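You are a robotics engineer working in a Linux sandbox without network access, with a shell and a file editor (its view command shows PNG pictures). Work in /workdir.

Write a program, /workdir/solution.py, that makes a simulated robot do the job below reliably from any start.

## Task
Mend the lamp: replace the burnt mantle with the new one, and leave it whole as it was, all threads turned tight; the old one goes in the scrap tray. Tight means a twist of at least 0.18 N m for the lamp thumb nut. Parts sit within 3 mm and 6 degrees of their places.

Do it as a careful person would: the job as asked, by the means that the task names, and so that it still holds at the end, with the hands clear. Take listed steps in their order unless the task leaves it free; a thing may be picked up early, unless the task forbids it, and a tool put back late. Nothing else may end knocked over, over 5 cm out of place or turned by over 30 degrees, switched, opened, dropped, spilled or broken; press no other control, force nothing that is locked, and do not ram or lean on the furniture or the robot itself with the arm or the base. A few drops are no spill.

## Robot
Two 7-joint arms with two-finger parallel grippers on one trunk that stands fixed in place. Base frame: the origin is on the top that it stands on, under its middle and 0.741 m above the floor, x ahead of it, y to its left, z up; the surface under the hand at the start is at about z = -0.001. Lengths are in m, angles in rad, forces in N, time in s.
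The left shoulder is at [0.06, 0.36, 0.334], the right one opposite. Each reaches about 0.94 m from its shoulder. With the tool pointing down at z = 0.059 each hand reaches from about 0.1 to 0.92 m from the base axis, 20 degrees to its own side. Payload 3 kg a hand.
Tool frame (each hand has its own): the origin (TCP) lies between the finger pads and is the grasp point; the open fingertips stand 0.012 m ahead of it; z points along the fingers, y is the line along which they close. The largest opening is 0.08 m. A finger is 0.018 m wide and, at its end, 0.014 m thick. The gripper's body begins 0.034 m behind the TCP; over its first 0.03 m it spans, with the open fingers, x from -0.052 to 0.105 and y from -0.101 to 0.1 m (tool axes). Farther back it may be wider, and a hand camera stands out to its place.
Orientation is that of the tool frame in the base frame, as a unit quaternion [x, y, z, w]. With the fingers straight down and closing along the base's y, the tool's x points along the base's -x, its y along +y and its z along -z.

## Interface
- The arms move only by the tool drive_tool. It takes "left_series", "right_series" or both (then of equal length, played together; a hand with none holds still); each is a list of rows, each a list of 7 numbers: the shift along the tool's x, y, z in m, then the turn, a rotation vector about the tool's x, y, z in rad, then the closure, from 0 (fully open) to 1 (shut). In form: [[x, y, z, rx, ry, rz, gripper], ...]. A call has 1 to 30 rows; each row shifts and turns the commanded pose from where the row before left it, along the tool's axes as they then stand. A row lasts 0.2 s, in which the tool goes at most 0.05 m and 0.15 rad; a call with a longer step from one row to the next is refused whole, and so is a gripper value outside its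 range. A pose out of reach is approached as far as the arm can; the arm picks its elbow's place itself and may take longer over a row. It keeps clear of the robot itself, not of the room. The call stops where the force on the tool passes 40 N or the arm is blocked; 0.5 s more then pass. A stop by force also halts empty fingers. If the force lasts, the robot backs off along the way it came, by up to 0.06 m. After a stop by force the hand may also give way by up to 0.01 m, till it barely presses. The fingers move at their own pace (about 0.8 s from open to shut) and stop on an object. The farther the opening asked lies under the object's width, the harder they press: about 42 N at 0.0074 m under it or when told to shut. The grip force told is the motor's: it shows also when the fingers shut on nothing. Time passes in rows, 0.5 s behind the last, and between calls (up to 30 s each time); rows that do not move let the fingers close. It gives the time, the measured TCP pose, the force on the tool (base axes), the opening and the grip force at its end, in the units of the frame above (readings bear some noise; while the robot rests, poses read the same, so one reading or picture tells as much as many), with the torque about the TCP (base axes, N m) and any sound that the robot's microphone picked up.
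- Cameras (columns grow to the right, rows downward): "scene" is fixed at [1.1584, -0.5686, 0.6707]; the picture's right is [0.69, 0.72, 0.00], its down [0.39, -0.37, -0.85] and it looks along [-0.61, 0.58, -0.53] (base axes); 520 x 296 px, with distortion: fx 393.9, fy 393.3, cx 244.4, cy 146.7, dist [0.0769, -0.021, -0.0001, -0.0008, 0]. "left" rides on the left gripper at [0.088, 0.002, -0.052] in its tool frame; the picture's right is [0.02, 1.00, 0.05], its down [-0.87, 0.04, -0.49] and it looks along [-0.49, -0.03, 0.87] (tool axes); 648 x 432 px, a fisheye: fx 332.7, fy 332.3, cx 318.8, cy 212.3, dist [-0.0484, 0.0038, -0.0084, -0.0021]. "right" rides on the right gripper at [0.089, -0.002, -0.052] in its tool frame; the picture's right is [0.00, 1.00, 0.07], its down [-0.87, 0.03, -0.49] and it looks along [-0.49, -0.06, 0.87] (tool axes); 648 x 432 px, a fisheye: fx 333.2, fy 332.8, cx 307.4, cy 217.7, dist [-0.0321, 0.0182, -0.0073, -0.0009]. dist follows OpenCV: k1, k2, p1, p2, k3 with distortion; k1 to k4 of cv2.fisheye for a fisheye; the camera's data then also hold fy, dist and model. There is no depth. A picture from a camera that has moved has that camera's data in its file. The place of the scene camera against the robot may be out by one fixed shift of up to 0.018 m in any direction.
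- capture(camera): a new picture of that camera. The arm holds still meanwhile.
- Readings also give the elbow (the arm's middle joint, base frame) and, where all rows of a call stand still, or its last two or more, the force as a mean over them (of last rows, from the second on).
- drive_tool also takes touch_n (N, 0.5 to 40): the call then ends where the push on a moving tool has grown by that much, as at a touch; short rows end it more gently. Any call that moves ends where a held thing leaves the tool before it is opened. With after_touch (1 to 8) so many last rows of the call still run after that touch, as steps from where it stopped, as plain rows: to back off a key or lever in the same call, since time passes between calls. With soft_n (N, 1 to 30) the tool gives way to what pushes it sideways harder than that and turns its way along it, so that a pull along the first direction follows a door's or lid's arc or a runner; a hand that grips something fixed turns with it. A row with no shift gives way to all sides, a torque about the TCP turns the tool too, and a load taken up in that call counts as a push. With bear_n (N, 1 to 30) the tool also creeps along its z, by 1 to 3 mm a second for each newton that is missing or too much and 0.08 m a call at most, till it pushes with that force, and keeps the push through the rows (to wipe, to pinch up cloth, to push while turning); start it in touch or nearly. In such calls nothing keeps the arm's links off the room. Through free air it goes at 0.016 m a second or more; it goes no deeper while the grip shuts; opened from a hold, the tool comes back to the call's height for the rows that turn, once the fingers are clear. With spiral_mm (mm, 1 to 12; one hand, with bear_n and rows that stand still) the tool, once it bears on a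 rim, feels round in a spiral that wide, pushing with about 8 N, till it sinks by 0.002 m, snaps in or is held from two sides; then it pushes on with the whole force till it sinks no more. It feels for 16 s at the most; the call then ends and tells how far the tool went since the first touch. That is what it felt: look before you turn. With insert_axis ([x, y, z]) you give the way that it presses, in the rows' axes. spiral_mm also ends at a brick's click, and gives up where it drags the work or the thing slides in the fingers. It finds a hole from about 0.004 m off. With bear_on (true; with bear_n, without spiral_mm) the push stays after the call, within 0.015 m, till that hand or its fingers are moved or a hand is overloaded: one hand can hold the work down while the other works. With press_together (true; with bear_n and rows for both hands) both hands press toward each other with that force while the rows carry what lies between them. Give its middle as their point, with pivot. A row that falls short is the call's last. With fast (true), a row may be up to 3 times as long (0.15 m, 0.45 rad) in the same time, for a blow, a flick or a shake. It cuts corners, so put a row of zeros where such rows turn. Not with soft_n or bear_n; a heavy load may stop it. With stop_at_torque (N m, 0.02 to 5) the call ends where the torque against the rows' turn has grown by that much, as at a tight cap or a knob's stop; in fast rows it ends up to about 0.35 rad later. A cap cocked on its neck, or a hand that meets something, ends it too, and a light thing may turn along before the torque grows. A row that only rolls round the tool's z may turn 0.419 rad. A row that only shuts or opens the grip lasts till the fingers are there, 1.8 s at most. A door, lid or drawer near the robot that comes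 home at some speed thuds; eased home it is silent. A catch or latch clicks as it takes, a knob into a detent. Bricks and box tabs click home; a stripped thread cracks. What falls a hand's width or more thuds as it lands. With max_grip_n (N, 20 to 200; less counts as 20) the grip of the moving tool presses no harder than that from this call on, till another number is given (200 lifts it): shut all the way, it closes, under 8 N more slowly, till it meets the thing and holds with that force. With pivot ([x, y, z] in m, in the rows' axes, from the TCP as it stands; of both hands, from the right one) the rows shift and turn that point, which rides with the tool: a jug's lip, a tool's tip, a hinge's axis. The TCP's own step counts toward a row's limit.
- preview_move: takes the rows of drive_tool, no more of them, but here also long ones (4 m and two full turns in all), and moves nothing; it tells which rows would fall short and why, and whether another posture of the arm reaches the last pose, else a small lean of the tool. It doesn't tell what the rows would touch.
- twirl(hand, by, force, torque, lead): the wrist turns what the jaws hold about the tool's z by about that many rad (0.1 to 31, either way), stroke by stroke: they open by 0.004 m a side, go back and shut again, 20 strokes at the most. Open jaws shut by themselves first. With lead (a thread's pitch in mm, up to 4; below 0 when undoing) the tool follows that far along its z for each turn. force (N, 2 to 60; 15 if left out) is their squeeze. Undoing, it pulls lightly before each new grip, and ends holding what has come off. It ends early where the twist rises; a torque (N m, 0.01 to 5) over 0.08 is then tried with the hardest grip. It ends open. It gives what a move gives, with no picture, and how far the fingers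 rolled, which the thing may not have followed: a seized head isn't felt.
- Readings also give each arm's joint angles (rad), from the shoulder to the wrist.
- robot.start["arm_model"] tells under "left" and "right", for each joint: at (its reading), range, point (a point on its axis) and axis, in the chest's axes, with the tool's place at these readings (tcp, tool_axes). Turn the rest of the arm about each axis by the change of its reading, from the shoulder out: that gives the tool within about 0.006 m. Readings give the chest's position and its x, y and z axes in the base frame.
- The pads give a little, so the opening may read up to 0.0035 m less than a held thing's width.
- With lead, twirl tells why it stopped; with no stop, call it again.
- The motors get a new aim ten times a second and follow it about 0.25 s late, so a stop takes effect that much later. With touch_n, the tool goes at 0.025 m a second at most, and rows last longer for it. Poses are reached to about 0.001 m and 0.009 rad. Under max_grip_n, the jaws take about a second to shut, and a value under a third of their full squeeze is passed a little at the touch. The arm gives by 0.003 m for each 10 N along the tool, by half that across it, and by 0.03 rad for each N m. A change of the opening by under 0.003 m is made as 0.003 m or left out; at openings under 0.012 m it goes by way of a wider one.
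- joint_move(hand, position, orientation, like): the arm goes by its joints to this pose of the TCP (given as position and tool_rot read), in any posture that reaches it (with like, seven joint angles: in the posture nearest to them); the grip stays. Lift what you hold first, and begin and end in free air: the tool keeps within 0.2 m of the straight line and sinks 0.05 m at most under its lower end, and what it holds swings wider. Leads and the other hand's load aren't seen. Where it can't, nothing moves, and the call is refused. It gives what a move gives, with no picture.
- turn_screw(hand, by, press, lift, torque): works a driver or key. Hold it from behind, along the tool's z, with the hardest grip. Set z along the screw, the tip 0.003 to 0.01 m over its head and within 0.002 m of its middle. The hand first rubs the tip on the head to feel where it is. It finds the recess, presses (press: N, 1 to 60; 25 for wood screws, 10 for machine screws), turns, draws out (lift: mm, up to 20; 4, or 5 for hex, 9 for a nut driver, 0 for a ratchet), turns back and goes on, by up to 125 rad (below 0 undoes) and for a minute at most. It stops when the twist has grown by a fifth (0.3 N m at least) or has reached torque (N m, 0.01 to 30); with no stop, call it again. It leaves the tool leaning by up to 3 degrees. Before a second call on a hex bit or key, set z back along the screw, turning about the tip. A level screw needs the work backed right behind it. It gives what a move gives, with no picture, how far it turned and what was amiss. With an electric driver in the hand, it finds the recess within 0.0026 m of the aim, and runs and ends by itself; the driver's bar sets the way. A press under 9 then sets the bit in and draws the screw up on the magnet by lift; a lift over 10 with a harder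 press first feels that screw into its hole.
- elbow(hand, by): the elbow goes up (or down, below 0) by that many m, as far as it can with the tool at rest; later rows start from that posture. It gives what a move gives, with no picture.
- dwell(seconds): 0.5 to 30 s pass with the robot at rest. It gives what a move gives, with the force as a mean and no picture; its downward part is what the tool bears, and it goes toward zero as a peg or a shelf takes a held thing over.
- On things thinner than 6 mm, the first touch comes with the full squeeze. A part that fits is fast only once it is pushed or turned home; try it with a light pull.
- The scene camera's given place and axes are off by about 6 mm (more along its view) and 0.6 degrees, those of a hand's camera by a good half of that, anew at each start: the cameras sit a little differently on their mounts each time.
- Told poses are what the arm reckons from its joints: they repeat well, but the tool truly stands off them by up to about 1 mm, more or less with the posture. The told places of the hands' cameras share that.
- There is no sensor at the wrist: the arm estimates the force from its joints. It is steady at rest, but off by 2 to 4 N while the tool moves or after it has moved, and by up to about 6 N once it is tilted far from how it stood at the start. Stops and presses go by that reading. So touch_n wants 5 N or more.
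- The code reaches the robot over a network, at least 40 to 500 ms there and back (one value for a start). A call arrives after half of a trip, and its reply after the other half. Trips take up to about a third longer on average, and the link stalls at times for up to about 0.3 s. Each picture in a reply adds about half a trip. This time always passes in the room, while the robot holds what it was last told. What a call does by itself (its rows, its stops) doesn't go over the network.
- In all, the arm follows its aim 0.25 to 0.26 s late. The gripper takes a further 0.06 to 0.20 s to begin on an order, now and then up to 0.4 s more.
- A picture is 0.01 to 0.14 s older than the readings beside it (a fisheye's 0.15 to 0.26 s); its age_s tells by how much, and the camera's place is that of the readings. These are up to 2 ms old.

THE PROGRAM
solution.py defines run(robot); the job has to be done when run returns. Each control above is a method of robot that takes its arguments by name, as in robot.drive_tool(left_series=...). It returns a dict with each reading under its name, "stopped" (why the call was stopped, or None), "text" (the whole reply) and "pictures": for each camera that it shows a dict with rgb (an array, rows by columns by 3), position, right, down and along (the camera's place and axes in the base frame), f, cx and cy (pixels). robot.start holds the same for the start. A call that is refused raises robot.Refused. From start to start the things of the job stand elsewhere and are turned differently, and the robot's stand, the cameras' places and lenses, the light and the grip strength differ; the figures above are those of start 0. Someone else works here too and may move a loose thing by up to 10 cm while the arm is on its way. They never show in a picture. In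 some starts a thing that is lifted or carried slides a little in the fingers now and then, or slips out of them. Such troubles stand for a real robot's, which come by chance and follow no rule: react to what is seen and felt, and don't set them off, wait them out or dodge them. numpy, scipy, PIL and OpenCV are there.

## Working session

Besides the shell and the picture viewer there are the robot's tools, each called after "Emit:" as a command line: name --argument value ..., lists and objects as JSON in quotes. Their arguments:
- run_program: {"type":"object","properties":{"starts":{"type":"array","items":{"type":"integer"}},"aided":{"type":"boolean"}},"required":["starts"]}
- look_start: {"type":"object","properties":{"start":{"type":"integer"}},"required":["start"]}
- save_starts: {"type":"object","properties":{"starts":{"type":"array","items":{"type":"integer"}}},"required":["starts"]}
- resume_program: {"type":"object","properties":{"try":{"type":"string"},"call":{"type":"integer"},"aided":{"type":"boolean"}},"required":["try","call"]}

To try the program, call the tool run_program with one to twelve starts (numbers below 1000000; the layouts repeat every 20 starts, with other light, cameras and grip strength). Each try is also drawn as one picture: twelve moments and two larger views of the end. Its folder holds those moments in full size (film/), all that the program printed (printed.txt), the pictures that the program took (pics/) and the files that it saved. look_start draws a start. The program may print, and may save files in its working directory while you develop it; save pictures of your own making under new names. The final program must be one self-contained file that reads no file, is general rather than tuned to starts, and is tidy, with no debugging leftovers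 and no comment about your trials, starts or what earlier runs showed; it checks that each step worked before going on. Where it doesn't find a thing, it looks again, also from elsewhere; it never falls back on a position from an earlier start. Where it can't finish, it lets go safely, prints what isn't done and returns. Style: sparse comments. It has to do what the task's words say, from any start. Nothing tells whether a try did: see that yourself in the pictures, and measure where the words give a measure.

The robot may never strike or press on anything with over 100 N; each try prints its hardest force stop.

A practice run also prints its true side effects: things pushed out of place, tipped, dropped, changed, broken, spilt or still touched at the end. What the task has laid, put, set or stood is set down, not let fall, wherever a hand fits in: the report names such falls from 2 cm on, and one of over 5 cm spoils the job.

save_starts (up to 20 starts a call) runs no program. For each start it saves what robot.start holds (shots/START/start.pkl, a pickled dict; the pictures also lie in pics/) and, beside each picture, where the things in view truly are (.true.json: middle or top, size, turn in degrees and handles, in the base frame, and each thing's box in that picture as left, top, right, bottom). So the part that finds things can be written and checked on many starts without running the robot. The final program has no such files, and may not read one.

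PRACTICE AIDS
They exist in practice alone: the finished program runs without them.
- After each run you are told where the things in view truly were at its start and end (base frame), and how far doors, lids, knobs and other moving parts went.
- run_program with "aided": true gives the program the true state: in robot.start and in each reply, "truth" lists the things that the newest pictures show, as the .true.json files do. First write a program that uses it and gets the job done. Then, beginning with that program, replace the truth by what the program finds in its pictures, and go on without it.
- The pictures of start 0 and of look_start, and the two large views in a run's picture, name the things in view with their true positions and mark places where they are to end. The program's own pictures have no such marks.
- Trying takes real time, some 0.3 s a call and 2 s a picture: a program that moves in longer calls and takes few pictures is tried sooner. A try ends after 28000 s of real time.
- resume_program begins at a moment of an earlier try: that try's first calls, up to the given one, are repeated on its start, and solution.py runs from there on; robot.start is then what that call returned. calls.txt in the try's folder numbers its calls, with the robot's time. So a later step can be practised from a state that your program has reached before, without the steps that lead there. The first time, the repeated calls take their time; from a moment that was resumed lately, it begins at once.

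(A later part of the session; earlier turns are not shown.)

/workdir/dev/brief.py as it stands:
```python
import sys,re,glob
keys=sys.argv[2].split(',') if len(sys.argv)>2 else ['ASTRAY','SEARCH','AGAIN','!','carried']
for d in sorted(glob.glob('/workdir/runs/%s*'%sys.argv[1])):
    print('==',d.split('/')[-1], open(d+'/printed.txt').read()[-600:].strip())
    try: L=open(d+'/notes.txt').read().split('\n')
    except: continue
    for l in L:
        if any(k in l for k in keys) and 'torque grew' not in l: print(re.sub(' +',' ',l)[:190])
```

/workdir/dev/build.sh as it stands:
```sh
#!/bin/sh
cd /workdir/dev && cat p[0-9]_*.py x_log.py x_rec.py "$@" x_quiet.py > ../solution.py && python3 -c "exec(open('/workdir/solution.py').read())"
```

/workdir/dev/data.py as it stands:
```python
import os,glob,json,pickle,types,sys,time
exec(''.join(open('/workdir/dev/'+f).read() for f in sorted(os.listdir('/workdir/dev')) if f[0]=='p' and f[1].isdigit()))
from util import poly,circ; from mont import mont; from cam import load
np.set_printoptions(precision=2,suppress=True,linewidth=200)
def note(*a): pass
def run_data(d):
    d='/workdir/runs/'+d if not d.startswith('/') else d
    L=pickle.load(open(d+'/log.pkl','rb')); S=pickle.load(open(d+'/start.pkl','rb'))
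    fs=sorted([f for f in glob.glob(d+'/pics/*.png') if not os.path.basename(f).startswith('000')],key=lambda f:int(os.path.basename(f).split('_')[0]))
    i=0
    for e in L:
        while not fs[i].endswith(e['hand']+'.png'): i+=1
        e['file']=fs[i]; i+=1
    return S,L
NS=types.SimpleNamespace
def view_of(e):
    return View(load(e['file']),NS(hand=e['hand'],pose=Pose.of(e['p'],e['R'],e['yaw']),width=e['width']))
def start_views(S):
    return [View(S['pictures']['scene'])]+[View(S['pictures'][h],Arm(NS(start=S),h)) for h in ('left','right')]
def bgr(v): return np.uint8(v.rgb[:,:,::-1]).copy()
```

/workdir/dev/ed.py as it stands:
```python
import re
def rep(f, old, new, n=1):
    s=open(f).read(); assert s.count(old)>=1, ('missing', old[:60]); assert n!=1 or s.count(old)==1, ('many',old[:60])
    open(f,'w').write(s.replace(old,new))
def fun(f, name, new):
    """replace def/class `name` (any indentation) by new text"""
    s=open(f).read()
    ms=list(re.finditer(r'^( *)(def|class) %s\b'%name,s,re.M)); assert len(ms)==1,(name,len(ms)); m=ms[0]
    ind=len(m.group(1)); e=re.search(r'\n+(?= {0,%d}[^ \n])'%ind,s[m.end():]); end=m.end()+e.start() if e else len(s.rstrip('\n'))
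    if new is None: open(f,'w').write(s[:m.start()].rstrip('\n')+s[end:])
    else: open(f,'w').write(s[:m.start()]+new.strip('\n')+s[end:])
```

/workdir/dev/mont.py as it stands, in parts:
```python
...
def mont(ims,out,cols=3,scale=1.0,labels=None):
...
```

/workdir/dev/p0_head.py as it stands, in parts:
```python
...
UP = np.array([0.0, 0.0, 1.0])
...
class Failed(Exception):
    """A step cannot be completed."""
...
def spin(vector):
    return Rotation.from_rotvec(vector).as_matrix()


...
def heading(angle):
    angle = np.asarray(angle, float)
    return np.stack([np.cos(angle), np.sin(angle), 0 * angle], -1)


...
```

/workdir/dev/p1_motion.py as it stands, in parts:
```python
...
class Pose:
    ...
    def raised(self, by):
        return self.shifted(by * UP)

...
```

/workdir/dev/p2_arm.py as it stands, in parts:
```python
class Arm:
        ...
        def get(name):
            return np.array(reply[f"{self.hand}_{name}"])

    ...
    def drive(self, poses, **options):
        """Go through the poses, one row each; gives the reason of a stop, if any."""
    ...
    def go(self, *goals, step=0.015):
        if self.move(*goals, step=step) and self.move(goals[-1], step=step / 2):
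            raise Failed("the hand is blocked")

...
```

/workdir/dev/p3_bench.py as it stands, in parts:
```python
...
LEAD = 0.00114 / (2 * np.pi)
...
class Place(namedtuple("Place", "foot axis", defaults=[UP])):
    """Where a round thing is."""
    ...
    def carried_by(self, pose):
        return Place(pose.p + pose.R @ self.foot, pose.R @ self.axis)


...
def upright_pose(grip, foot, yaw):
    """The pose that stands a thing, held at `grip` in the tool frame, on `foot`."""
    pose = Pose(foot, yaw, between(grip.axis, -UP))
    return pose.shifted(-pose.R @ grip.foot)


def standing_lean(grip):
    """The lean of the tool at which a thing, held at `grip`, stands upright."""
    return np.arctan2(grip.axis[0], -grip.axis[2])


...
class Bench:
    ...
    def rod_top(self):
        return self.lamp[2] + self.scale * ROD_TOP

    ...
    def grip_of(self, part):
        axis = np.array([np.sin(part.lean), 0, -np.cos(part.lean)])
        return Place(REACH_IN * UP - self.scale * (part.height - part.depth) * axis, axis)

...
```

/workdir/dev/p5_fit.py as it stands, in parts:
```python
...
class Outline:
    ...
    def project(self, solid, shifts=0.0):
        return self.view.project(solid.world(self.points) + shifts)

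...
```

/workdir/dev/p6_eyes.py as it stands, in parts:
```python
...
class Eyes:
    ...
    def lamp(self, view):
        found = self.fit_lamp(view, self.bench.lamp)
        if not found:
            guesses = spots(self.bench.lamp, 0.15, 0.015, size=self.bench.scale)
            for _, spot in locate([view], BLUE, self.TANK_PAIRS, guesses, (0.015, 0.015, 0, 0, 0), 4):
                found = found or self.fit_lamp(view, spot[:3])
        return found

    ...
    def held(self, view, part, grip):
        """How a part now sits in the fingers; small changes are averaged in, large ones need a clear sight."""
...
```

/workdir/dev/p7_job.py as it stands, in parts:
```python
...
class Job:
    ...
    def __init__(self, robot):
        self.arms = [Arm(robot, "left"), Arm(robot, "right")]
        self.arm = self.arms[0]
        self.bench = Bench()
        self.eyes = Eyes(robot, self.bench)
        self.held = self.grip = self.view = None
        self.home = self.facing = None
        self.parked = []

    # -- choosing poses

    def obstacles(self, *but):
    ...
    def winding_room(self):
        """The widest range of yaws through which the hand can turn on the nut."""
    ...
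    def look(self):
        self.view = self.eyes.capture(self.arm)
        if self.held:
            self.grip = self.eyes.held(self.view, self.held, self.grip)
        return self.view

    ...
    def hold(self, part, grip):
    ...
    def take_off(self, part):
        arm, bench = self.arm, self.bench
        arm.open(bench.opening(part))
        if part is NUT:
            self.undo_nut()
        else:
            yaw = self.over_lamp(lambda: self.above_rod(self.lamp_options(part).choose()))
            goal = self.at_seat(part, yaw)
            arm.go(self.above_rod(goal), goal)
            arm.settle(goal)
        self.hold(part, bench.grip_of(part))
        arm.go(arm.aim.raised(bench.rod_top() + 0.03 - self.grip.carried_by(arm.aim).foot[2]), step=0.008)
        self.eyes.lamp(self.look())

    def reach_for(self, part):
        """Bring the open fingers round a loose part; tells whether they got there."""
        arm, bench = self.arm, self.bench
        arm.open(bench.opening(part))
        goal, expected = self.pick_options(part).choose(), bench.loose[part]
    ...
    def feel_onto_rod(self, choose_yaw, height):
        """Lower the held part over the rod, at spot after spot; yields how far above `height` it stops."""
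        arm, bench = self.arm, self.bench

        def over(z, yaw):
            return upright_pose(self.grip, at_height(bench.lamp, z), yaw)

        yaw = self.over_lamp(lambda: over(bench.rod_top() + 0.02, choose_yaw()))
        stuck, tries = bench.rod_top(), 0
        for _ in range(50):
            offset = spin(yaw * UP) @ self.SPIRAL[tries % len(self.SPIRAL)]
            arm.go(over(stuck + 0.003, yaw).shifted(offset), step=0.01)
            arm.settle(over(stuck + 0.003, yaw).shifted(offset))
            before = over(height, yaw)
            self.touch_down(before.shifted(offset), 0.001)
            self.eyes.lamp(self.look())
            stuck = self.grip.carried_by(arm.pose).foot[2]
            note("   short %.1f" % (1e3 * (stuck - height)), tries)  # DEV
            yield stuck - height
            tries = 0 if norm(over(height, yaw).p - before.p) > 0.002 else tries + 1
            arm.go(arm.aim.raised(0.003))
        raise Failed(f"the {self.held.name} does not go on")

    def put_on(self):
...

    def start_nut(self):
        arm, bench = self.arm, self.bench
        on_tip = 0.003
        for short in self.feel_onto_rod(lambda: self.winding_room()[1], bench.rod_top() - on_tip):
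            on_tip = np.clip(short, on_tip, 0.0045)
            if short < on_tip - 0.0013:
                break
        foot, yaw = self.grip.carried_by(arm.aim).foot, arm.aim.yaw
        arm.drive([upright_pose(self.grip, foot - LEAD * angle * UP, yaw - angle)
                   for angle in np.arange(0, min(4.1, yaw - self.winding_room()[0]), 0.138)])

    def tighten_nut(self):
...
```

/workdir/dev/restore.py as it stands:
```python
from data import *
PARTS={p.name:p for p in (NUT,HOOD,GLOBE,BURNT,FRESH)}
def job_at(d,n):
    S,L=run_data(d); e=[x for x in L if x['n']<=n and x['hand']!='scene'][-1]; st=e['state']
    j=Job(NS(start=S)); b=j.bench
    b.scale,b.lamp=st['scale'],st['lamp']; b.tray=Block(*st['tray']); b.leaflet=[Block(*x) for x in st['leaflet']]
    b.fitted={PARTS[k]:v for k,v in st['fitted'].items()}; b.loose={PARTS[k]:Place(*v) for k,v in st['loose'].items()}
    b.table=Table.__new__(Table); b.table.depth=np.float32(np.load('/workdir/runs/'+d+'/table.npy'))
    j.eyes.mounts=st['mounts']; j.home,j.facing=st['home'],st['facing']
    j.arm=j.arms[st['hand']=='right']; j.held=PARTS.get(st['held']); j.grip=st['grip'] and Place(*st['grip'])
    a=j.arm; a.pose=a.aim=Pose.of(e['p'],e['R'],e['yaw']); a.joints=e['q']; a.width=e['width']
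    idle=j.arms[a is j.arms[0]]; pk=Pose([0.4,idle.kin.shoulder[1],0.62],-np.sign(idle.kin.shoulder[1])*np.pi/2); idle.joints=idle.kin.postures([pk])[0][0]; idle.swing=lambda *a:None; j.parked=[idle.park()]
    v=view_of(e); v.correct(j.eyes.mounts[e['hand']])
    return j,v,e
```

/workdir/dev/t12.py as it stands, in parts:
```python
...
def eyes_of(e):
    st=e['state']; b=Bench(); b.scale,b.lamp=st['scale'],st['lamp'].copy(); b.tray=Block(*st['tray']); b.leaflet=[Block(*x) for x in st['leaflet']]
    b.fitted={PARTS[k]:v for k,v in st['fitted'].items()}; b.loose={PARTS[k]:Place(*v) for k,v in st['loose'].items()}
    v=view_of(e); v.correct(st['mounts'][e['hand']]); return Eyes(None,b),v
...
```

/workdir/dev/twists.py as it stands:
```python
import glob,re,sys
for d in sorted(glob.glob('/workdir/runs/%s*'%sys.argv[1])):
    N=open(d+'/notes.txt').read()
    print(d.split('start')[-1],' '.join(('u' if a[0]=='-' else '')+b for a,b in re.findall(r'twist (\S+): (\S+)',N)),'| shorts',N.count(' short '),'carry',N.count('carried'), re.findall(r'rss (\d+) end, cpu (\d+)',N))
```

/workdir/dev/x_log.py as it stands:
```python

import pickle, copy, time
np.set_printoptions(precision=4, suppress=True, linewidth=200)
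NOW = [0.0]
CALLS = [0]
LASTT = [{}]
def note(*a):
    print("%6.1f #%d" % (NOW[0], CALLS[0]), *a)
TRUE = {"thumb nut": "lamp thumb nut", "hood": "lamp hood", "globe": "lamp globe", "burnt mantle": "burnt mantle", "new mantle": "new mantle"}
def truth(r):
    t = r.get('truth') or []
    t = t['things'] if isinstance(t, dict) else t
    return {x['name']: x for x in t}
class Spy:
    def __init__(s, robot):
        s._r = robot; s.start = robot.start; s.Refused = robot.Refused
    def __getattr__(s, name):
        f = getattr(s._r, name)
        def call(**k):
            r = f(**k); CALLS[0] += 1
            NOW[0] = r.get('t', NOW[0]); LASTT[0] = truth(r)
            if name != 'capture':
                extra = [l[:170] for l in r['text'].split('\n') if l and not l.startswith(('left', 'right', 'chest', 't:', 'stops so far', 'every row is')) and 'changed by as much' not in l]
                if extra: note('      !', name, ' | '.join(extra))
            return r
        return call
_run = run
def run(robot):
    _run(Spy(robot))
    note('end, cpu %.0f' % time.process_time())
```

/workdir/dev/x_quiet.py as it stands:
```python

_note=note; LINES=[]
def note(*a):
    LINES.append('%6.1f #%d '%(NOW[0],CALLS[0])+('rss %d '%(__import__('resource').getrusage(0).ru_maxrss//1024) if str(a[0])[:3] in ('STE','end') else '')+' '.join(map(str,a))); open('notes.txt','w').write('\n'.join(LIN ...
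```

Emit:
run_program --starts '[500,501,502,513,514]' --aided true

```text
start 500: the program ran to its end; ended at 649 s after 446 calls; force stops 0; side effects: none; picture: runs/049_start500/film.png
truly, at the start (base frame, m): paraffin lamp middle [0.543, 0.052, 0.09], turned 66.0 degrees; new mantle middle [0.633, -0.098, 0.019], turned -12.0 degrees; lamp globe middle [0.54, 0.045, 0.111], turned 66.0 degrees; lamp hood middle [0.54, 0.045, 0.156], turned 66.0 degrees; lamp thumb nut middle [0.54, 0.045, 0.179], turned 66.0 degrees; burnt mantle middle [0.54, 0.045, 0.112], turned 66.0 degrees; scrap top [0.836, 0.051, 0.002], turned -8.0 degrees; leaflet middle [0.518, 0.32, 0.141], turned 0.0 degrees
truly, at the end (base frame, m): paraffin lamp middle [0.549, 0.061, 0.09], turned 71.0 degrees; new mantle middle [0.547, 0.053, 0.112], turned 12.0 degrees; lamp globe middle [0.547, 0.054, 0.111], turned 37.0 degrees; lamp hood middle [0.546, 0.053, 0.156], turned 150.0 degrees; lamp thumb nut middle [0.547, 0.053, 0.179], turned 144.0 degrees; burnt mantle middle [0.819, 0.045, 0.023], turned 19.0 degrees; scrap top [0.836, 0.051, 0.002], turned -8.0 degrees; leaflet middle [0.518, 0.32, 0.141], turned 0.0 degrees

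start 501: the program ran to its end; ended at 776 s after 671 calls; force stops 0; side effects: none; picture: runs/049_start501/film.png
truly, at the start (base frame, m): paraffin lamp middle [0.462, -0.045, 0.1], turned 136.0 degrees; new mantle middle [0.596, -0.028, 0.022], turned 108.0 degrees; lamp globe middle [0.468, -0.051, 0.122], turned 136.0 degrees; lamp hood middle [0.468, -0.051, 0.171], turned 136.0 degrees; lamp thumb nut middle [0.468, -0.051, 0.197], turned -2.0 degrees; burnt mantle middle [0.468, -0.051, 0.123], turned 136.0 degrees; scrap top [0.205, -0.068, 0.004], turned 160.0 degrees; leaflet middle [0.429, -0.332, 0.127], turned 170.0 degrees
truly, at the end (base frame, m): paraffin lamp middle [0.462, -0.035, 0.1], turned 133.0 degrees; new mantle middle [0.468, -0.042, 0.123], turned 51.0 degrees; lamp globe middle [0.468, -0.043, 0.122], turned 159.0 degrees; lamp hood middle [0.468, -0.042, 0.171], turned 131.0 degrees; lamp thumb nut middle [0.468, -0.042, 0.196], turned -62.0 degrees; burnt mantle middle [0.195, -0.054, 0.026], turned 130.0 degrees; scrap top [0.205, -0.068, 0.004], turned 160.0 degrees; leaflet middle [0.429, -0.332, 0.127], turned 170.0 degrees

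start 502: the program ran to its end; ended at 591 s after 417 calls; force stops 0; side effects: none; picture: runs/049_start502/film.png
truly, at the start (base frame, m): paraffin lamp middle [0.468, 0.099, 0.096], turned -178.0 degrees; new mantle middle [0.73, -0.014, 0.02], turned 75.0 degrees; lamp globe middle [0.477, 0.099, 0.118], turned -178.0 degrees; lamp hood middle [0.477, 0.099, 0.166], turned -178.0 degrees; lamp thumb nut middle [0.477, 0.099, 0.191], turned -178.0 degrees; burnt mantle middle [0.477, 0.099, 0.119], turned -178.0 degrees; scrap top [0.287, -0.048, 0.001], turned 177.0 degrees; leaflet middle [0.57, -0.214, 0.133], turned -180.0 degrees
truly, at the end (base frame, m): paraffin lamp middle [0.468, 0.101, 0.096], turned -176.0 degrees; new mantle middle [0.478, 0.102, 0.119], turned 9.0 degrees; lamp globe middle [0.478, 0.102, 0.118], turned -156.0 degrees; lamp hood middle [0.478, 0.102, 0.166], turned -139.0 degrees; lamp thumb nut middle [0.477, 0.102, 0.191], turned -74.0 degrees; burnt mantle middle [0.288, -0.054, 0.023], turned -110.0 degrees; scrap top [0.287, -0.048, 0.001], turned 177.0 degrees; leaflet middle [0.57, -0.214, 0.133], turned -180.0 degrees; scrap tray middle [0.287, -0.048, 0.011], turned 177.0 degrees

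start 513: the program ran to its end; ended at 630 s after 404 calls; force stops 0; side effects: none; picture: runs/049_start513/film.png
truly, at the start (base frame, m): paraffin lamp middle [0.515, 0.009, 0.103], turned -23.0 degrees; new mantle middle [0.33, 0.025, 0.022], turned -41.0 degrees; lamp globe middle [0.506, 0.012, 0.127], turned -23.0 degrees; lamp hood middle [0.506, 0.012, 0.178], turned -23.0 degrees; lamp thumb nut middle [0.506, 0.012, 0.204], turned -23.0 degrees; burnt mantle middle [0.506, 0.012, 0.128], turned -23.0 degrees; scrap top [0.758, 0.12, 0.002], turned 23.0 degrees; leaflet middle [0.481, 0.337, 0.132], turned 12.0 degrees
truly, at the end (base frame, m): paraffin lamp middle [0.516, 0.008, 0.103], turned -27.0 degrees; new mantle middle [0.507, 0.012, 0.128], turned -25.0 degrees; lamp globe middle [0.508, 0.012, 0.127], turned -139.0 degrees; lamp hood middle [0.508, 0.012, 0.178], turned -70.0 degrees; lamp thumb nut middle [0.507, 0.012, 0.204], turned -149.0 degrees; burnt mantle middle [0.755, 0.131, 0.025], turned 148.0 degrees; scrap top [0.758, 0.12, 0.002], turned 23.0 degrees; leaflet middle [0.481, 0.337, 0.132], turned 12.0 degrees

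start 514: the program ran to its end; ended at 585 s after 393 calls; force stops 0; side effects: none; picture: runs/049_start514/film.png
truly, at the start (base frame, m): paraffin lamp middle [0.588, -0.045, 0.091], turned -43.0 degrees; new mantle middle [0.433, -0.139, 0.018], turned 73.0 degrees; lamp globe middle [0.581, -0.04, 0.112], turned -43.0 degrees; lamp hood middle [0.581, -0.04, 0.158], turned -43.0 degrees; lamp thumb nut middle [0.581, -0.04, 0.183], turned -130.0 degrees; burnt mantle middle [0.581, -0.04, 0.113], turned -43.0 degrees; scrap top [0.801, 0.065, 0.001], turned 8.0 degrees; leaflet middle [0.462, 0.229, 0.133], turned 8.0 degrees; scrap tray middle [0.801, 0.065, 0.011], turned 8.0 degrees
truly, at the end (base frame, m): paraffin lamp middle [0.588, -0.047, 0.091], turned -54.0 degrees; new mantle middle [0.583, -0.039, 0.113], turned 78.0 degrees; lamp globe middle [0.584, -0.04, 0.112], turned 150.0 degrees; lamp hood middle [0.584, -0.04, 0.158], turned -72.0 degrees; lamp thumb nut middle [0.583, -0.04, 0.181], turned 92.0 degrees; burnt mantle middle [0.794, 0.067, 0.022], turned -101.0 degrees; scrap top [0.801, 0.065, 0.001], turned 8.0 degrees; leaflet middle [0.462, 0.229, 0.133], turned 8.0 degrees; scrap tray middle [0.801, 0.065, 0.011], turned 8.0 degrees
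```

```bash
cd /workdir/runs && for d in 049*; do echo == $d; grep -h " Y \| twist \|lamp off" $d/notes.txt | sed 's/^ *[0-9.]* #[0-9]* *//; s/  */ /g' > /tmp/y.txt; head -3 /tmp/y.txt | tr '\n' ';'; echo; grep -v "Y -\|twist -" /tmp/y.txt | tail -n +4 | tr '\n' ';'; echo; done
```

```text
== 049_start500
Y -0.80 nut 46 lamp 66 0.0248 12.9 0.22;twist -0.80: -0.02;Y -5.10 nut -29 lamp 67 0.0248 1.7 -0.07;
Y 5.10 nut -171 lamp 72 0.0251 -0.1 0.35;Y 5.10 nut -103 lamp 72 0.0254 2.5 0.01;Y 5.10 nut -28 lamp 72 0.0248 0.3 0.03;Y 5.10 nut 39 lamp 72 0.0251 -0.2 -0.06;Y 5.10 nut 107 lamp 71 0.0254 -0.3 0.1;Y 0.30 nut 97 lamp 71 0.0244 9.2 0.22;Y 0.30 nut 83 lamp 71 0.0244 11.0 0.17;Y 0.30 nut 73 lamp 71 0.0248 9.0 0.46;twist 0.30: 0.31;lamp off [-0.0067 -0.0088 0. ] -0.11499999999999932;
== 049_start501
Y -0.80 nut -92 lamp 136 0.0276 9.4 0.16;twist -0.80: -0.03;Y -5.10 nut -158 lamp 136 0.0272 1.4 -0.04;
Y 5.10 nut -133 lamp 136 0.0279 0.3 0.0;Y 5.10 nut -59 lamp 136 0.0272 1.5 0.03;Y 0.30 nut -76 lamp 136 0.0273 14.2 0.07;Y 0.30 nut -93 lamp 136 0.0273 12.0 0.0;Y 0.30 nut -111 lamp 136 0.0272 10.8 -0.02;twist 0.30: 0.00;Y 0.30 nut -128 lamp 136 0.0276 9.6 0.06;Y 0.30 nut -145 lamp 136 0.0276 14.3 -0.11;Y 0.30 nut -162 lamp 136 0.0276 10.5 -0.16;twist 0.30: 0.00;Y 0.30 nut -174 lamp 136 0.027 9.6 -0.02;Y 0.30 nut 175 lamp 133 0.027 9.5 0.28;Y 0.30 nut 165 lamp 133 0.0276 13.6 0.21;twist 0.30: 0.32;lamp off [ 0.0004 -0.0092 0. ] 0.054999999999999716;
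== 049_start502
Y -0.80 nut 44 lamp -178 0.0265 14.7 -0.01;twist -0.80: 0.04;Y -5.10 nut -24 lamp -178 0.0275 1.1 0.08;
Y 5.10 nut -26 lamp -177 0.027 2.2 0.06;Y 5.10 nut 42 lamp -177 0.0274 1.9 -0.04;Y 5.10 nut 123 lamp -179 0.0269 1.9 0.02;Y 0.30 nut 112 lamp -179 0.027 9.8 0.13;Y 0.30 nut 111 lamp 180 0.0265 11.6 0.28;Y 0.30 nut 102 lamp 175 0.0267 10.9 0.24;twist 0.30: 0.22;Y 0.30 nut 102 lamp 174 0.0265 12.6 0.29;twist 0.30: 0.20;Y 0.30 nut 101 lamp 173 0.0265 11.4 0.04;Y 0.30 nut 102 lamp 160 0.0265 10.8 0.37;twist 0.30: 0.30;lamp off [-0.0048 -0.003 0. ] 0.40500000000000025;lamp off [-0.0002 -0.0025 0. ] -0.08999999999999986;
== 049_start513
Y -0.80 nut 46 lamp -23 0.0292 12.8 0.19;twist -0.80: 0.01;Y -5.10 nut -21 lamp -23 0.0285 1.4 0.08;
Y 5.10 nut 5 lamp -23 0.0292 2.2 0.21;Y 5.10 nut 75 lamp -23 0.0289 1.7 0.07;Y 5.10 nut 142 lamp -23 0.0289 1.6 0.04;Y 4.32 nut -104 lamp -23 0.0292 2.3 0.0;Y 0.30 nut -113 lamp -23 0.0292 10.8 0.34;Y 0.30 nut -113 lamp -23 0.0285 9.3 0.33;Y 0.30 nut -122 lamp -27 0.0289 11.6 0.3;twist 0.30: 0.21;Y 0.30 nut -122 lamp -27 0.0289 11.5 0.26;Y 0.30 nut -122 lamp -27 0.0292 4.8 0.31;Y 0.30 nut -122 lamp -27 0.0289 9.7 0.57;twist 0.30: 0.41;lamp off [-0.0015 -0.0002 0. ] 0.01499999999999968;
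== 049_start514
Y -0.80 nut -39 lamp -43 0.0252 12.3 -0.02;twist -0.80: -0.01;Y -5.10 nut -107 lamp -43 0.0259 -1.3 -0.04;
Y 5.10 nut 46 lamp -45 0.0256 1.7 -0.06;Y 5.10 nut 115 lamp -46 0.0259 -0.6 0.02;Y 5.10 nut -176 lamp -46 0.0257 -1.3 -0.13;Y 3.97 nut -44 lamp -46 0.0254 -0.5 -0.02;Y 0.30 nut -61 lamp -46 0.0257 12.6 -0.1;Y 0.30 nut -78 lamp -46 0.0256 11.7 -0.08;Y 0.30 nut -96 lamp -46 0.0256 11.1 -0.04;twist 0.30: 0.00;Y 0.30 nut -113 lamp -46 0.0255 13.4 -0.13;Y 0.30 nut -130 lamp -46 0.0255 9.9 -0.12;Y 0.30 nut -147 lamp -46 0.0255 9.9 -0.02;twist 0.30: -0.01;Y 0.30 nut -164 lamp -46 0.0251 13.0 -0.07;Y 0.30 nut 179 lamp -46 0.0251 11.5 -0.07;Y 0.30 nut 163 lamp -46 0.0251 10.7 0.02;twist 0.30: 0.15;Y 0.30 nut 158 lamp -48 0.0257 11.3 0.03;Y 0.30 nut 154 lamp -49 0.0252 12.3 0.1;Y 0.30 nut 146 lamp -54 0.0254 11.4 0.36;twist 0.30: 0.43;lamp off [-0.0019 -0.0002 0. ] 0.2249999999999992;
```

```bash
cd /workdir/runs && for d in 028* 034* 048* 049*; do echo -n "${d#*start}:$(grep -c ' short ' $d/notes.txt) "; done; echo; grep -h "STEP\|AGAIN" 049_start501/notes.txt; grep -h -A60 "STEP fitting the new" 049_start501/notes.txt | grep -v "choice\|travel" | sed 's/  */ /g' | cut -c1-110 | head -40;  grep -h " short " 049_start501/notes.txt | awk '{printf "%s/%s ",$4,$5}'
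```

```text
219:4 239:50 300:4 301:1 402:4 403:7 404:4 405:9 406:4 407:7 408:4 409:4 410:4 411:4 412:4 419:7 500:19 501:4 502:4 513:4 514:4 515:4 516:4 517:4 518:4 519:7 520:4 521:4 500:8 501:40 502:4 513:4 514:4 
   0.0 #0 rss 101 STEP finding the things
  68.8 #30 rss 300 STEP taking off the thumb nut
 183.5 #111 rss 326 STEP taking off the hood
 209.9 #132 rss 326 STEP taking off the globe
 239.6 #153 rss 326 STEP scrapping the burnt mantle
 264.9 #171 rss 327 STEP fitting the new mantle
 548.0 #496 rss 336 STEP fitting the globe
 591.2 #525 rss 336 STEP fitting the hood
 620.5 #548 rss 336 STEP fitting the thumb nut
 648.7 #570 rss 336 STEP tightening the thumb nut
 761.2 #659 rss 336 STEP checking the lamp
 264.9 #171 rss 327 STEP fitting the new mantle
 271.7 #175 part new mantle 0.73 [ 0.5953 -0.0282 -0.0012] [0. 0. 1.]
 275.6 #178 hold new mantle 0.0263 [ 1.9 0.1 -1. ]
 277.0 #180 held new mantle 0.76 [-0.1672 -0.0763 -0.5945] [-0. 0.2468]
 281.6 #184 held new mantle 0.54 [ 2.9558 -0.9799 4.0355] [-0.0049 -0.1898]
 281.6 #184 held new mantle 0.57 [ 2.7688 -1.0304 4.1324] [-0.0056 -0.1948]
 281.6 #184 held new mantle 0.68 [ 2.4447 -1.0846 4.2877] [-0.0072 -0.2794]
 281.6 #184 lamp 0.82 [0.821 0. ] [0.1172 0.1947 0. 0. 0. ]
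 284.6 #186 touch 99.2 mm [-0.1582 0.1622] [ 0.6 2.1 -1.7] 0.0244
 285.4 #187 nudge 99.1 mm [-1.2 3. 5. ]
 286.1 #189 held new mantle 0.68 [ 0.1472 -0.642 -0.0052] [0.0019 0.0449]
 286.1 #189 lamp 0.77 [0.7653 0. ] [-0.275 0.1657 0. 0. 0. ]
 286.1 #189 short 99.3 0
 291.9 #195 touch 99.2 mm [ 0.2149 -0.6143] [ 1. 1.6 -0.9] 0.0244
 292.6 #196 nudge 99.2 mm [0.6 1.1 5. ]
 293.4 #198 held new mantle 0.71 [ 0.0488 -0.0262 -0.5826] [0.0002 0.1094]
 293.4 #198 lamp 0.78 [0.7764 0. ] [ 0.3781 -0.092 0. 0. 0. ]
 293.4 #198 short 99.3 1
 299.1 #204 touch 99.6 mm [ 0.242 -0.0475] [ 2.9 -0.3 0.5] 0.0244
 299.9 #205 nudge 99.6 mm [4.1 0.2 6.7]
 300.7 #207 held new mantle 0.73 [0.0401 0.1206 0.1307] [-0.0015 -0.0008]
 300.7 #207 lamp 0.83 [0.825 0. ] [-0.1537 0.0793 0. 0. 0. ]
 300.7 #207 short 99.5 2
 306.0 #212 touch 99.6 mm [0.1286 0.0569] [ 0.4 -1.5 0.2] 0.0244
 306.7 #213 nudge 99.5 mm [-0.3 -0.9 7.2]
 307.5 #215 held new mantle 0.72 [ 0.1526 -0.0231 0.1419] [-0.0014 -0.1238]
 307.5 #215 lamp 0.78 [0.7754 0. ] [-0.0078 0.1368 0. 0. 0. ]
 307.5 #215 short 99.5 3
 313.3 #221 touch 99.1 mm [ 0.985 -0.4879] [ 0. -1.5 0.4] 0.0244
 314.0 #222 nudge 99.2 mm [ 1.3 -1.1 5.7]
 314.8 #224 held new mantle 0.70 [ 0.1136 -0.0515 -0.0228] [ 0.0003 -0.0431]
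 314.8 #224 lamp 0.81 [0.813 0. ] [-0.0749 -0.0383 0. 0. 0. ]
 314.8 #224 short 99.4 4
 320.9 #230 touch 98.7 mm [-0.202 -0.4993] [ 3.7 -0.1 -1.1] 0.0244
 321.7 #231 nudge 97.9 mm [ 2. -2.2 4.8]
 322.5 #233 held new mantle 0.72 [-0.1958 0.2733 -0.198 ] [-0.0012 -0.1157]
 322.5 #233 lamp 0.80 [0.7973 0. ] [0.3249 0.052 0. 0. 0. ]
 322.5 #233 short 98.3 5
 328.3 #239 touch 96.9 mm [-0.0366 -1.3622] [ 1. 0.9 -0.4] 0.0244
 329.0 #240 nudge 95.5 mm [-1.4 -3.3 -0.3]
99.3/0 99.3/1 99.5/2 99.5/3 99.4/4 98.3/5 87.6/6 88.0/7 88.5/8 88.6/9 89.1/10 89.0/11 89.2/12 88.9/13 88.7/14 88.3/15 87.8/16 87.2/17 86.8/18 87.2/19 87.6/20 88.2/21 88.7/22 89.1/23 89.2/24 89.1/25 89.3/26 89.2/27 88.8/28 88.6/0 87.6/1 88.0/0 88.0/1 87.8/2 87.7/3 87.4/4 0.6/5 -0.0/0 0.5/0 -1.9/0 
```

```bash
cd /workdir/dev && cat > t20.py <<'EOF'
from t12 import *
S,L=run_data(sys.argv[1]); ims=[]; lab=[]; k=0
for e in L:
    if e['held']=='new mantle':
        g=Place(*e['grip']); T=e['T'].get('new mantle'); k+=1
        if k in (1,2,3,4,8,9,10,16,22,30,37,39):
            sc=e['state']['scale']; mid=g.foot+g.axis*0.0205*sc
            print(e['n'],np.round(1e3*mid,1),'%.1f'%np.degrees(standing_lean(g)),e['width'],T and (np.round(1e3*(np.array(T['centre'])-e['p'])@e['R'],1),T['tilt'],np.round(1e3*(np.array(T['centre'])-e['state']['lamp'])@spin(e['yaw']*UP),1)[:2]))
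            ey,v=eyes_of(e); im=bgr(v).copy(); c=v.project(e['p']+e['R']@np.array([-0.006,0,0.01])).astype(int); h=75
            ims.append(cv2.resize(im[c[1]-h:c[1]+h,c[0]-h:c[0]+h],(300,300),interpolation=cv2.INTER_CUBIC)); lab.append(e['n'])
mont(ims,'/tmp/a.png',4,1,lab)
EOF
./py t20.py 049_start501
```

```text
180 [-6.5  0.   9.5] 45.0 0.0263 (array([-7. , -0.3,  7.6]), 0, array([129.7, -24.8]))
184 [-6.6 -0.   9.2] 44.8 0.0244 (array([-4.1,  0.4, 12.1]), 5, array([-4.1, -0.3]))
189 [-4.2 -1.1 13.5] 45.1 0.0244 (array([-4.3,  0.6, 11.6]), 5, array([1.4, 1.9]))
198 [-4.1 -1.4 13.5] 45.1 0.0244 (array([-4.2,  0.9, 11.4]), 4, array([2.7, 2. ]))
233 [-3.9 -1.4 13.3] 45.1 0.0244 (array([-4.1,  0.7, 11.5]), 5, array([0.9, 0.5]))
244 [-4.  -1.3 13.2] 45.2 0.0244 (array([-4.1,  0.6, 11.9]), 4, array([1.3, 1.5]))
253 [-4.2 -1.4 13. ] 45.2 0.0244 (array([-4.6,  0.3, 11.9]), 4, array([2.5, 1.9]))
303 [-4.3 -1.5 12.8] 44.6 0.0244 (array([-4.3,  0.8, 11.9]), 4, array([-1.4,  2.1]))
348 [-4.6 -1.2 12.4] 44.4 0.0243 (array([-3.5,  0.9, 12. ]), 4, array([2. , 2.5]))
414 [-4.5 -0.8 12.5] 43.8 0.0243 (array([-3.4,  0.5, 11.5]), 3, array([-2.7,  2.6]))
477 [-4.1 -0.5 12.2] 43.3 0.0242 (array([-3.7,  0.2, 11.6]), 2, array([-0.5,  1.6]))
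493 [-3.5 -0.5 12.5] 43.5 0.0243 (array([-3.3, -0. , 11.4]), 1, array([ 1.3, -0.2]))
```

View /tmp/a.png

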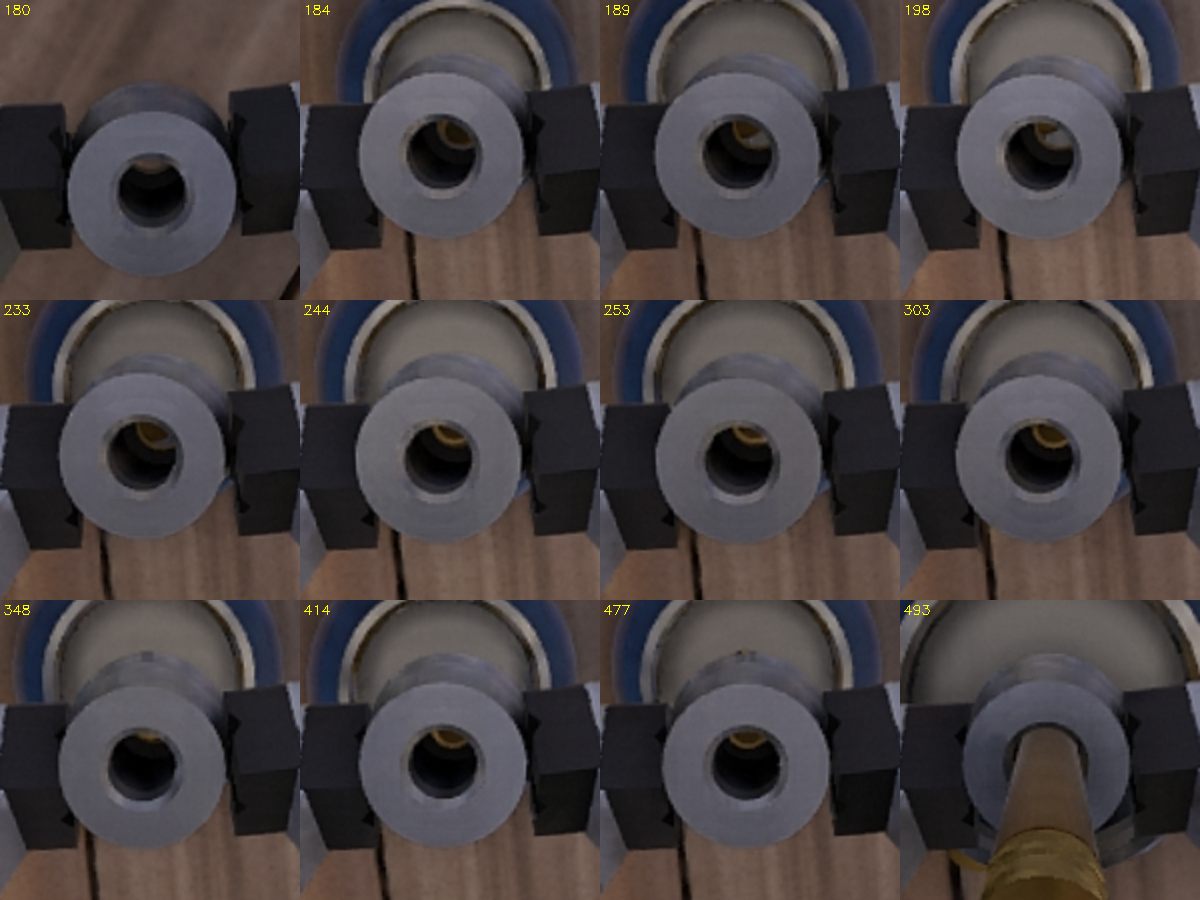

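```bash
cd /workdir/dev && python3 - <<'EOF'
from ed import *
f='p7_job.py'
rep(f,'''        self.parked = []

    # -- choosing''','''        self.parked = []
        self.patience = 8

    # -- choosing''')
rep(f,'''        """Lower the held part over the rod, at spot after spot; yields how far above `height` it stops."""''',
'''        """Lower the held part over the rod, at spot after spot; yields how far above `height` it stops.

        If no spot will do, the part is put on the table for a fresh grip.
        """''')
rep(f,'for _ in range(50):','for _ in range(self.patience):')
rep(f,'''        raise Failed(f"the {self.held.name} does not go on")
''','''        self.patience = min(2 * self.patience, len(self.SPIRAL))
        self.lift_off()
        self.set_aside()
''')
rep(f,'''        self.hold(part, bench.grip_of(part))
        arm.go(arm.aim.raised(bench.rod_top() + 0.03 - self.grip.carried_by(arm.aim).foot[2]), step=0.008)
        self.eyes.lamp(self.look())
''','''        self.hold(part, bench.grip_of(part))
        self.lift_off()

    def lift_off(self):
        arm = self.arm
        arm.go(arm.aim.raised(self.bench.rod_top() + 0.03 - self.grip.carried_by(arm.aim).foot[2]), step=0.008)
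        self.eyes.lamp(self.look())
''')
fun(f,'start_nut','''
    def start_nut(self):
        arm, on_tip = self.arm, 0.003
        for short in self.feel_onto_rod(lambda: self.winding_room()[1], self.bench.rod_top() - on_tip):
            on_tip = np.clip(short, on_tip, 0.0045)
            if short < on_tip - 0.0013:
                foot, yaw = self.grip.carried_by(arm.aim).foot, arm.aim.yaw
                arm.drive([upright_pose(self.grip, foot - LEAD * angle * UP, yaw - angle)
                           for angle in np.arange(0, min(4.1, yaw - self.winding_room()[0]), 0.138)])
                return
''')
EOF
cat > x_stuck.py <<'EOF'

_transfer, _aside = Job.transfer, Job.set_aside
def transfer(j, *a):
    j.patience = 3; j.SPIRAL = [0.004 * heading(1.5 * i) for i in range(37)]
    return _transfer(j, *a)
def set_aside(j):
    j.SPIRAL = Job.SPIRAL; return _aside(j)
Job.transfer, Job.set_aside = transfer, set_aside
EOF
./build.sh x_stuck.py
```

```text
(no output)
```

Emit:
run_program --starts '[501,519,403]' --aided true

```text
start 501: the program ran to its end; ended at 796 s after 575 calls; force stops 0; side effects: none; picture: runs/050_start501/film.png
truly, at the start (base frame, m): paraffin lamp middle [0.462, -0.045, 0.1], turned 136.0 degrees; new mantle middle [0.596, -0.028, 0.022], turned 108.0 degrees; lamp globe middle [0.468, -0.051, 0.122], turned 136.0 degrees; lamp hood middle [0.468, -0.051, 0.171], turned 136.0 degrees; lamp thumb nut middle [0.468, -0.051, 0.197], turned -2.0 degrees; burnt mantle middle [0.468, -0.051, 0.123], turned 136.0 degrees; scrap top [0.205, -0.068, 0.004], turned 160.0 degrees; leaflet middle [0.429, -0.332, 0.127], turned 170.0 degrees
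truly, at the end (base frame, m): paraffin lamp middle [0.467, -0.044, 0.1], turned 125.0 degrees; new mantle middle [0.472, -0.052, 0.123], turned -93.0 degrees; lamp globe middle [0.473, -0.052, 0.122], turned -116.0 degrees; lamp hood middle [0.473, -0.052, 0.171], turned 122.0 degrees; lamp thumb nut middle [0.472, -0.052, 0.196], turned -68.0 degrees; burnt mantle middle [0.196, -0.052, 0.026], turned 123.0 degrees; scrap top [0.205, -0.068, 0.004], turned 160.0 degrees; leaflet middle [0.429, -0.332, 0.127], turned 170.0 degrees

start 519: the program ran to its end; ended at 729 s after 373 calls; force stops 0; side effects: none; picture: runs/050_start519/film.png
truly, at the start (base frame, m): paraffin lamp middle [0.188, 0.129, 0.085], turned -62.0 degrees; new mantle middle [0.067, 0.24, 0.013], turned 2.0 degrees; lamp globe middle [0.184, 0.137, 0.106], turned -62.0 degrees; lamp hood middle [0.184, 0.137, 0.151], turned -62.0 degrees; lamp thumb nut middle [0.184, 0.137, 0.175], turned -73.0 degrees; burnt mantle middle [0.184, 0.137, 0.107], turned -62.0 degrees; scrap top [0.349, -0.1, -0.004], turned -92.0 degrees; leaflet middle [0.572, 0.272, 0.122], turned -104.0 degrees
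truly, at the end (base frame, m): paraffin lamp middle [0.297, 0.13, 0.085], turned -63.0 degrees; new mantle middle [0.294, 0.137, 0.107], turned 11.0 degrees; lamp globe middle [0.292, 0.138, 0.106], turned -63.0 degrees; lamp hood middle [0.301, 0.317, 0.009], turned -101.0 degrees; lamp thumb nut middle [0.477, 0.002, 0.0], turned 75.0 degrees; burnt mantle middle [0.347, -0.093, 0.017], turned -23.0 degrees; scrap top [0.349, -0.1, -0.004], turned -92.0 degrees; leaflet middle [0.572, 0.272, 0.122], turned -104.0 degrees
Stopped: the globe is nowhere to be seen. Not done: fitting the globe, fitting the hood, fitting the thumb nut, tightening the thumb nut, checking the lamp.

start 403: the program ran to its end; ended at 929 s after 614 calls; force stops 0; side effects: none; picture: runs/050_start403/film.png
truly, at the start (base frame, m): paraffin lamp middle [0.392, -0.011, 0.095], turned 176.0 degrees; new mantle middle [0.613, 0.069, 0.014], turned -168.0 degrees; lamp globe middle [0.401, -0.011, 0.119], turned 176.0 degrees; lamp hood middle [0.401, -0.011, 0.17], turned 176.0 degrees; lamp thumb nut middle [0.401, -0.011, 0.198], turned 0.0 degrees; burnt mantle middle [0.401, -0.011, 0.12], turned 176.0 degrees; scrap top [0.144, -0.029, -0.006], turned 129.0 degrees; leaflet middle [0.431, -0.354, 0.126], turned 138.0 degrees
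truly, at the end (base frame, m): paraffin lamp middle [0.393, -0.009, 0.095], turned 166.0 degrees; new mantle middle [0.403, -0.011, 0.12], turned 132.0 degrees; lamp globe middle [0.403, -0.012, 0.119], turned -169.0 degrees; lamp hood middle [0.403, -0.012, 0.17], turned -159.0 degrees; lamp thumb nut middle [0.402, -0.011, 0.196], turned 52.0 degrees; burnt mantle middle [0.149, -0.024, 0.018], turned 165.0 degrees; scrap top [0.144, -0.029, -0.006], turned 129.0 degrees
```

```bash
cd /workdir/dev && python3 brief.py '050*' 'ASTRAY,SEARCH,AGAIN,!,MISSED,REFUSED' | cut -c1-160; cd ../runs; for d in 050*; do grep -h " short " $d/notes.txt | awk '{printf "%s/%s ",$4,$5}'; echo; done; python3 ../dev/twists.py 050
```

```text
== 050_start403 
 382.5 #234 AGAIN new mantle
 538.5 #349 AGAIN globe
 644.4 #422 AGAIN hood
 743.9 #493 ASTRAY [ 0.4029 -0.0116 0.2382] [0.518 0. 0.309 2.33 0. 0.812 1.751] [0.8253 0.0008 0. 2.3309 0. 0.81 1.7524]
== 050_start501 
 328.7 #230 AGAIN new mantle
 375.8 #266 ! joint_move stopped (left hand): the held thing left the tool; the commanded pose is now the measured one
 379.1 #270 SEARCH globe
 391.5 #272 AGAIN globe
 440.8 #290 AGAIN globe
 508.3 #326 ! drive_tool stopped in row 4 (left hand): the held thing left the tool; the commanded pose is now the measured one
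 511.4 #330 AGAIN hood
 564.0 #381 AGAIN hood
 643.1 #457 AGAIN thumb nut
== 050_start519 Stopped: the globe is nowhere to be seen. Not done: fitting the globe, fitting the hood, fitting the thumb nut, tightening the thumb nut, checki
 409.9 #252 AGAIN new mantle
 449.5 #278 ASTRAY [ 0.5766 -0.0781 0.4302] [ 0.681 0.023 -0.401 1.913 0.845 1.262 1.354] [ 0.2864 0.0191 -0.0041 1.9162 0.8376 1.2574 1.3548]
 515.5 #325 AGAIN globe
 548.1 #344 SEARCH globe
 561.8 #346 SEARCH globe
 572.9 #348 SEARCH globe
 585.4 #350 SEARCH globe
 597.5 #352 SEARCH globe
 608.5 #354 SEARCH globe
 625.5 #356 SEARCH globe
 643.3 #358 SEARCH globe
 654.7 #360 SEARCH globe
 665.1 #362 SEARCH globe
 677.3 #364 SEARCH globe
 689.1 #366 SEARCH globe
 700.6 #368 SEARCH globe
104.1/0 104.6/1 104.8/2 52.8/0 52.4/1 52.3/2 52.2/3 1.3/4 10.1/0 10.0/1 10.0/2 0.5/0 18.8/0 17.9/1 16.6/2 0.9/0 3.7/0 3.7/1 0.8/2 
99.1/0 99.3/1 99.2/2 0.5/0 0.2/0 16.8/0 16.8/1 16.5/2 0.4/0 3.4/0 3.2/1 3.3/2 -1.8/0 
90.4/0 90.4/1 90.6/2 -0.4/0 7.8/0 7.7/1 7.5/2 -1.0/0 
403 u-0.04 0.12 0.31 | shorts 19 carry 0 [('337', '83')]
501 u-0.04 0.15 0.33 | shorts 13 carry 0 [('385', '126')]
519 u-0.01 | shorts 8 carry 11 [('367', '203')]
```

```bash
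cd /workdir/dev && grep -h "#33[5-9]\|#34[0-8] " ../runs/050_start519/notes.txt | grep -v travel | sed 's/  */ /g' | cut -c1-130 | head -34; cat t13.py; cat restore.py | head -30
```

```text
 528.5 #336 held globe 0.68 [-0.337 -0.1414 1.6784] [ 0.0165 -0.138 ]
 528.5 #336 lamp 0.58 [0.6251 0.4965 0.4534] [-0.15 0.1544 0.1543 -0.0616 2.8998]
 544.8 #340 touch -1.3 mm [-0.0572 0.4405] [-1.3 0.3 -0.9] 0.056
 544.8 #341 held globe 0.61 [ 0.5851 0.3123 -0.1579] [0.0269 0.091 ]
 544.8 #341 lamp 0.24 [0.1844 0.2635 0.2542] [ 0.1566 -0.0467 0.1544 0.0021 0.2634]
 544.8 #341 lamp 0.27 [0.2167 0.2973 0.2631] [ 4.0564 0.8513 0.1743 0.0188 -0.4699]
 544.8 #341 lamp 0.32 [0.3189 0. 0. ] [8.6213 6.7612 0. 0. 0. ]
 544.8 #341 short -1.0 0
 548.1 #344 faint globe 0.16 0.23 [0.32 0.1155 0.0216] [-0.8746 0.4849 0. ]
 548.1 #344 SEARCH globe
 561.8 #346 faint globe 0.15 0.28 [0.3504 0.1188 0.0225] [-0.4707 0.8823 0. ]
 561.8 #346 SEARCH globe
 572.9 #348 faint globe 0.21 0.36 [0.2868 0.0987 0.0218] [0.2555 0.9668 0. ]
 572.9 #348 SEARCH globe
from t12 import *
TRUE = {NUT: "lamp thumb nut", HOOD: "lamp hood", GLOBE: "lamp globe", BURNT: "burnt mantle", FRESH: "new mantle"}
def draw(ey,v,part,place,half=0.03,size=360):
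    m=ey.bench.middle(part,place); c=v.project(m); h=half/v.pixel_size(m); k=size/(2*h)
    M=np.array([[k,0,size/2-k*c[0]],[0,k,size/2-k*c[1]]]); im=cv2.warpAffine(bgr(v),M,(size,size),flags=cv2.INTER_CUBIC)
    o=Outline(v,ey.solid(part,place),ey.lamp_solids()); l=o.likeness(ey.solid(part,place))
    for p,w in zip(o.pixels,l): cv2.circle(im,tuple(np.int32(np.round(M@[*p,1]))),1,(0,int(255*w),int(255*(1-w))),-1)
    return im
from data import *
PARTS={p.name:p for p in (NUT,HOOD,GLOBE,BURNT,FRESH)}
def job_at(d,n):
    S,L=run_data(d); e=[x for x in L if x['n']<=n and x['hand']!='scene'][-1]; st=e['state']
    j=Job(NS(start=S)); b=j.bench
    b.scale,b.lamp=st['scale'],st['lamp']; b.tray=Block(*st['tray']); b.leaflet=[Block(*x) for x in st['leaflet']]
    b.fitted={PARTS[k]:v for k,v in st['fitted'].items()}; b.loose={PARTS[k]:Place(*v) for k,v in st['loose'].items()}
    b.table=Table.__new__(Table); b.table.depth=np.float32(np.load('/workdir/runs/'+d+'/table.npy'))
    j.eyes.mounts=st['mounts']; j.home,j.facing=st['home'],st['facing']
    j.arm=j.arms[st['hand']=='right']; j.held=PARTS.get(st['held']); j.grip=st['grip'] and Place(*st['grip'])
    a=j.arm; a.pose=a.aim=Pose.of(e['p'],e['R'],e['yaw']); a.joints=e['q']; a.width=e['width']
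    idle=j.arms[a is j.arms[0]]; pk=Pose([0.4,idle.kin.shoulder[1],0.62],-np.sign(idle.kin.shoulder[1])*np.pi/2); idle.joints=idle.kin.postures([pk])[0][0]; idle.swing=lambda *a:None; j.parked=[idle.park()]
    v=view_of(e); v.correct(j.eyes.mounts[e['hand']])
    return j,v,e
```

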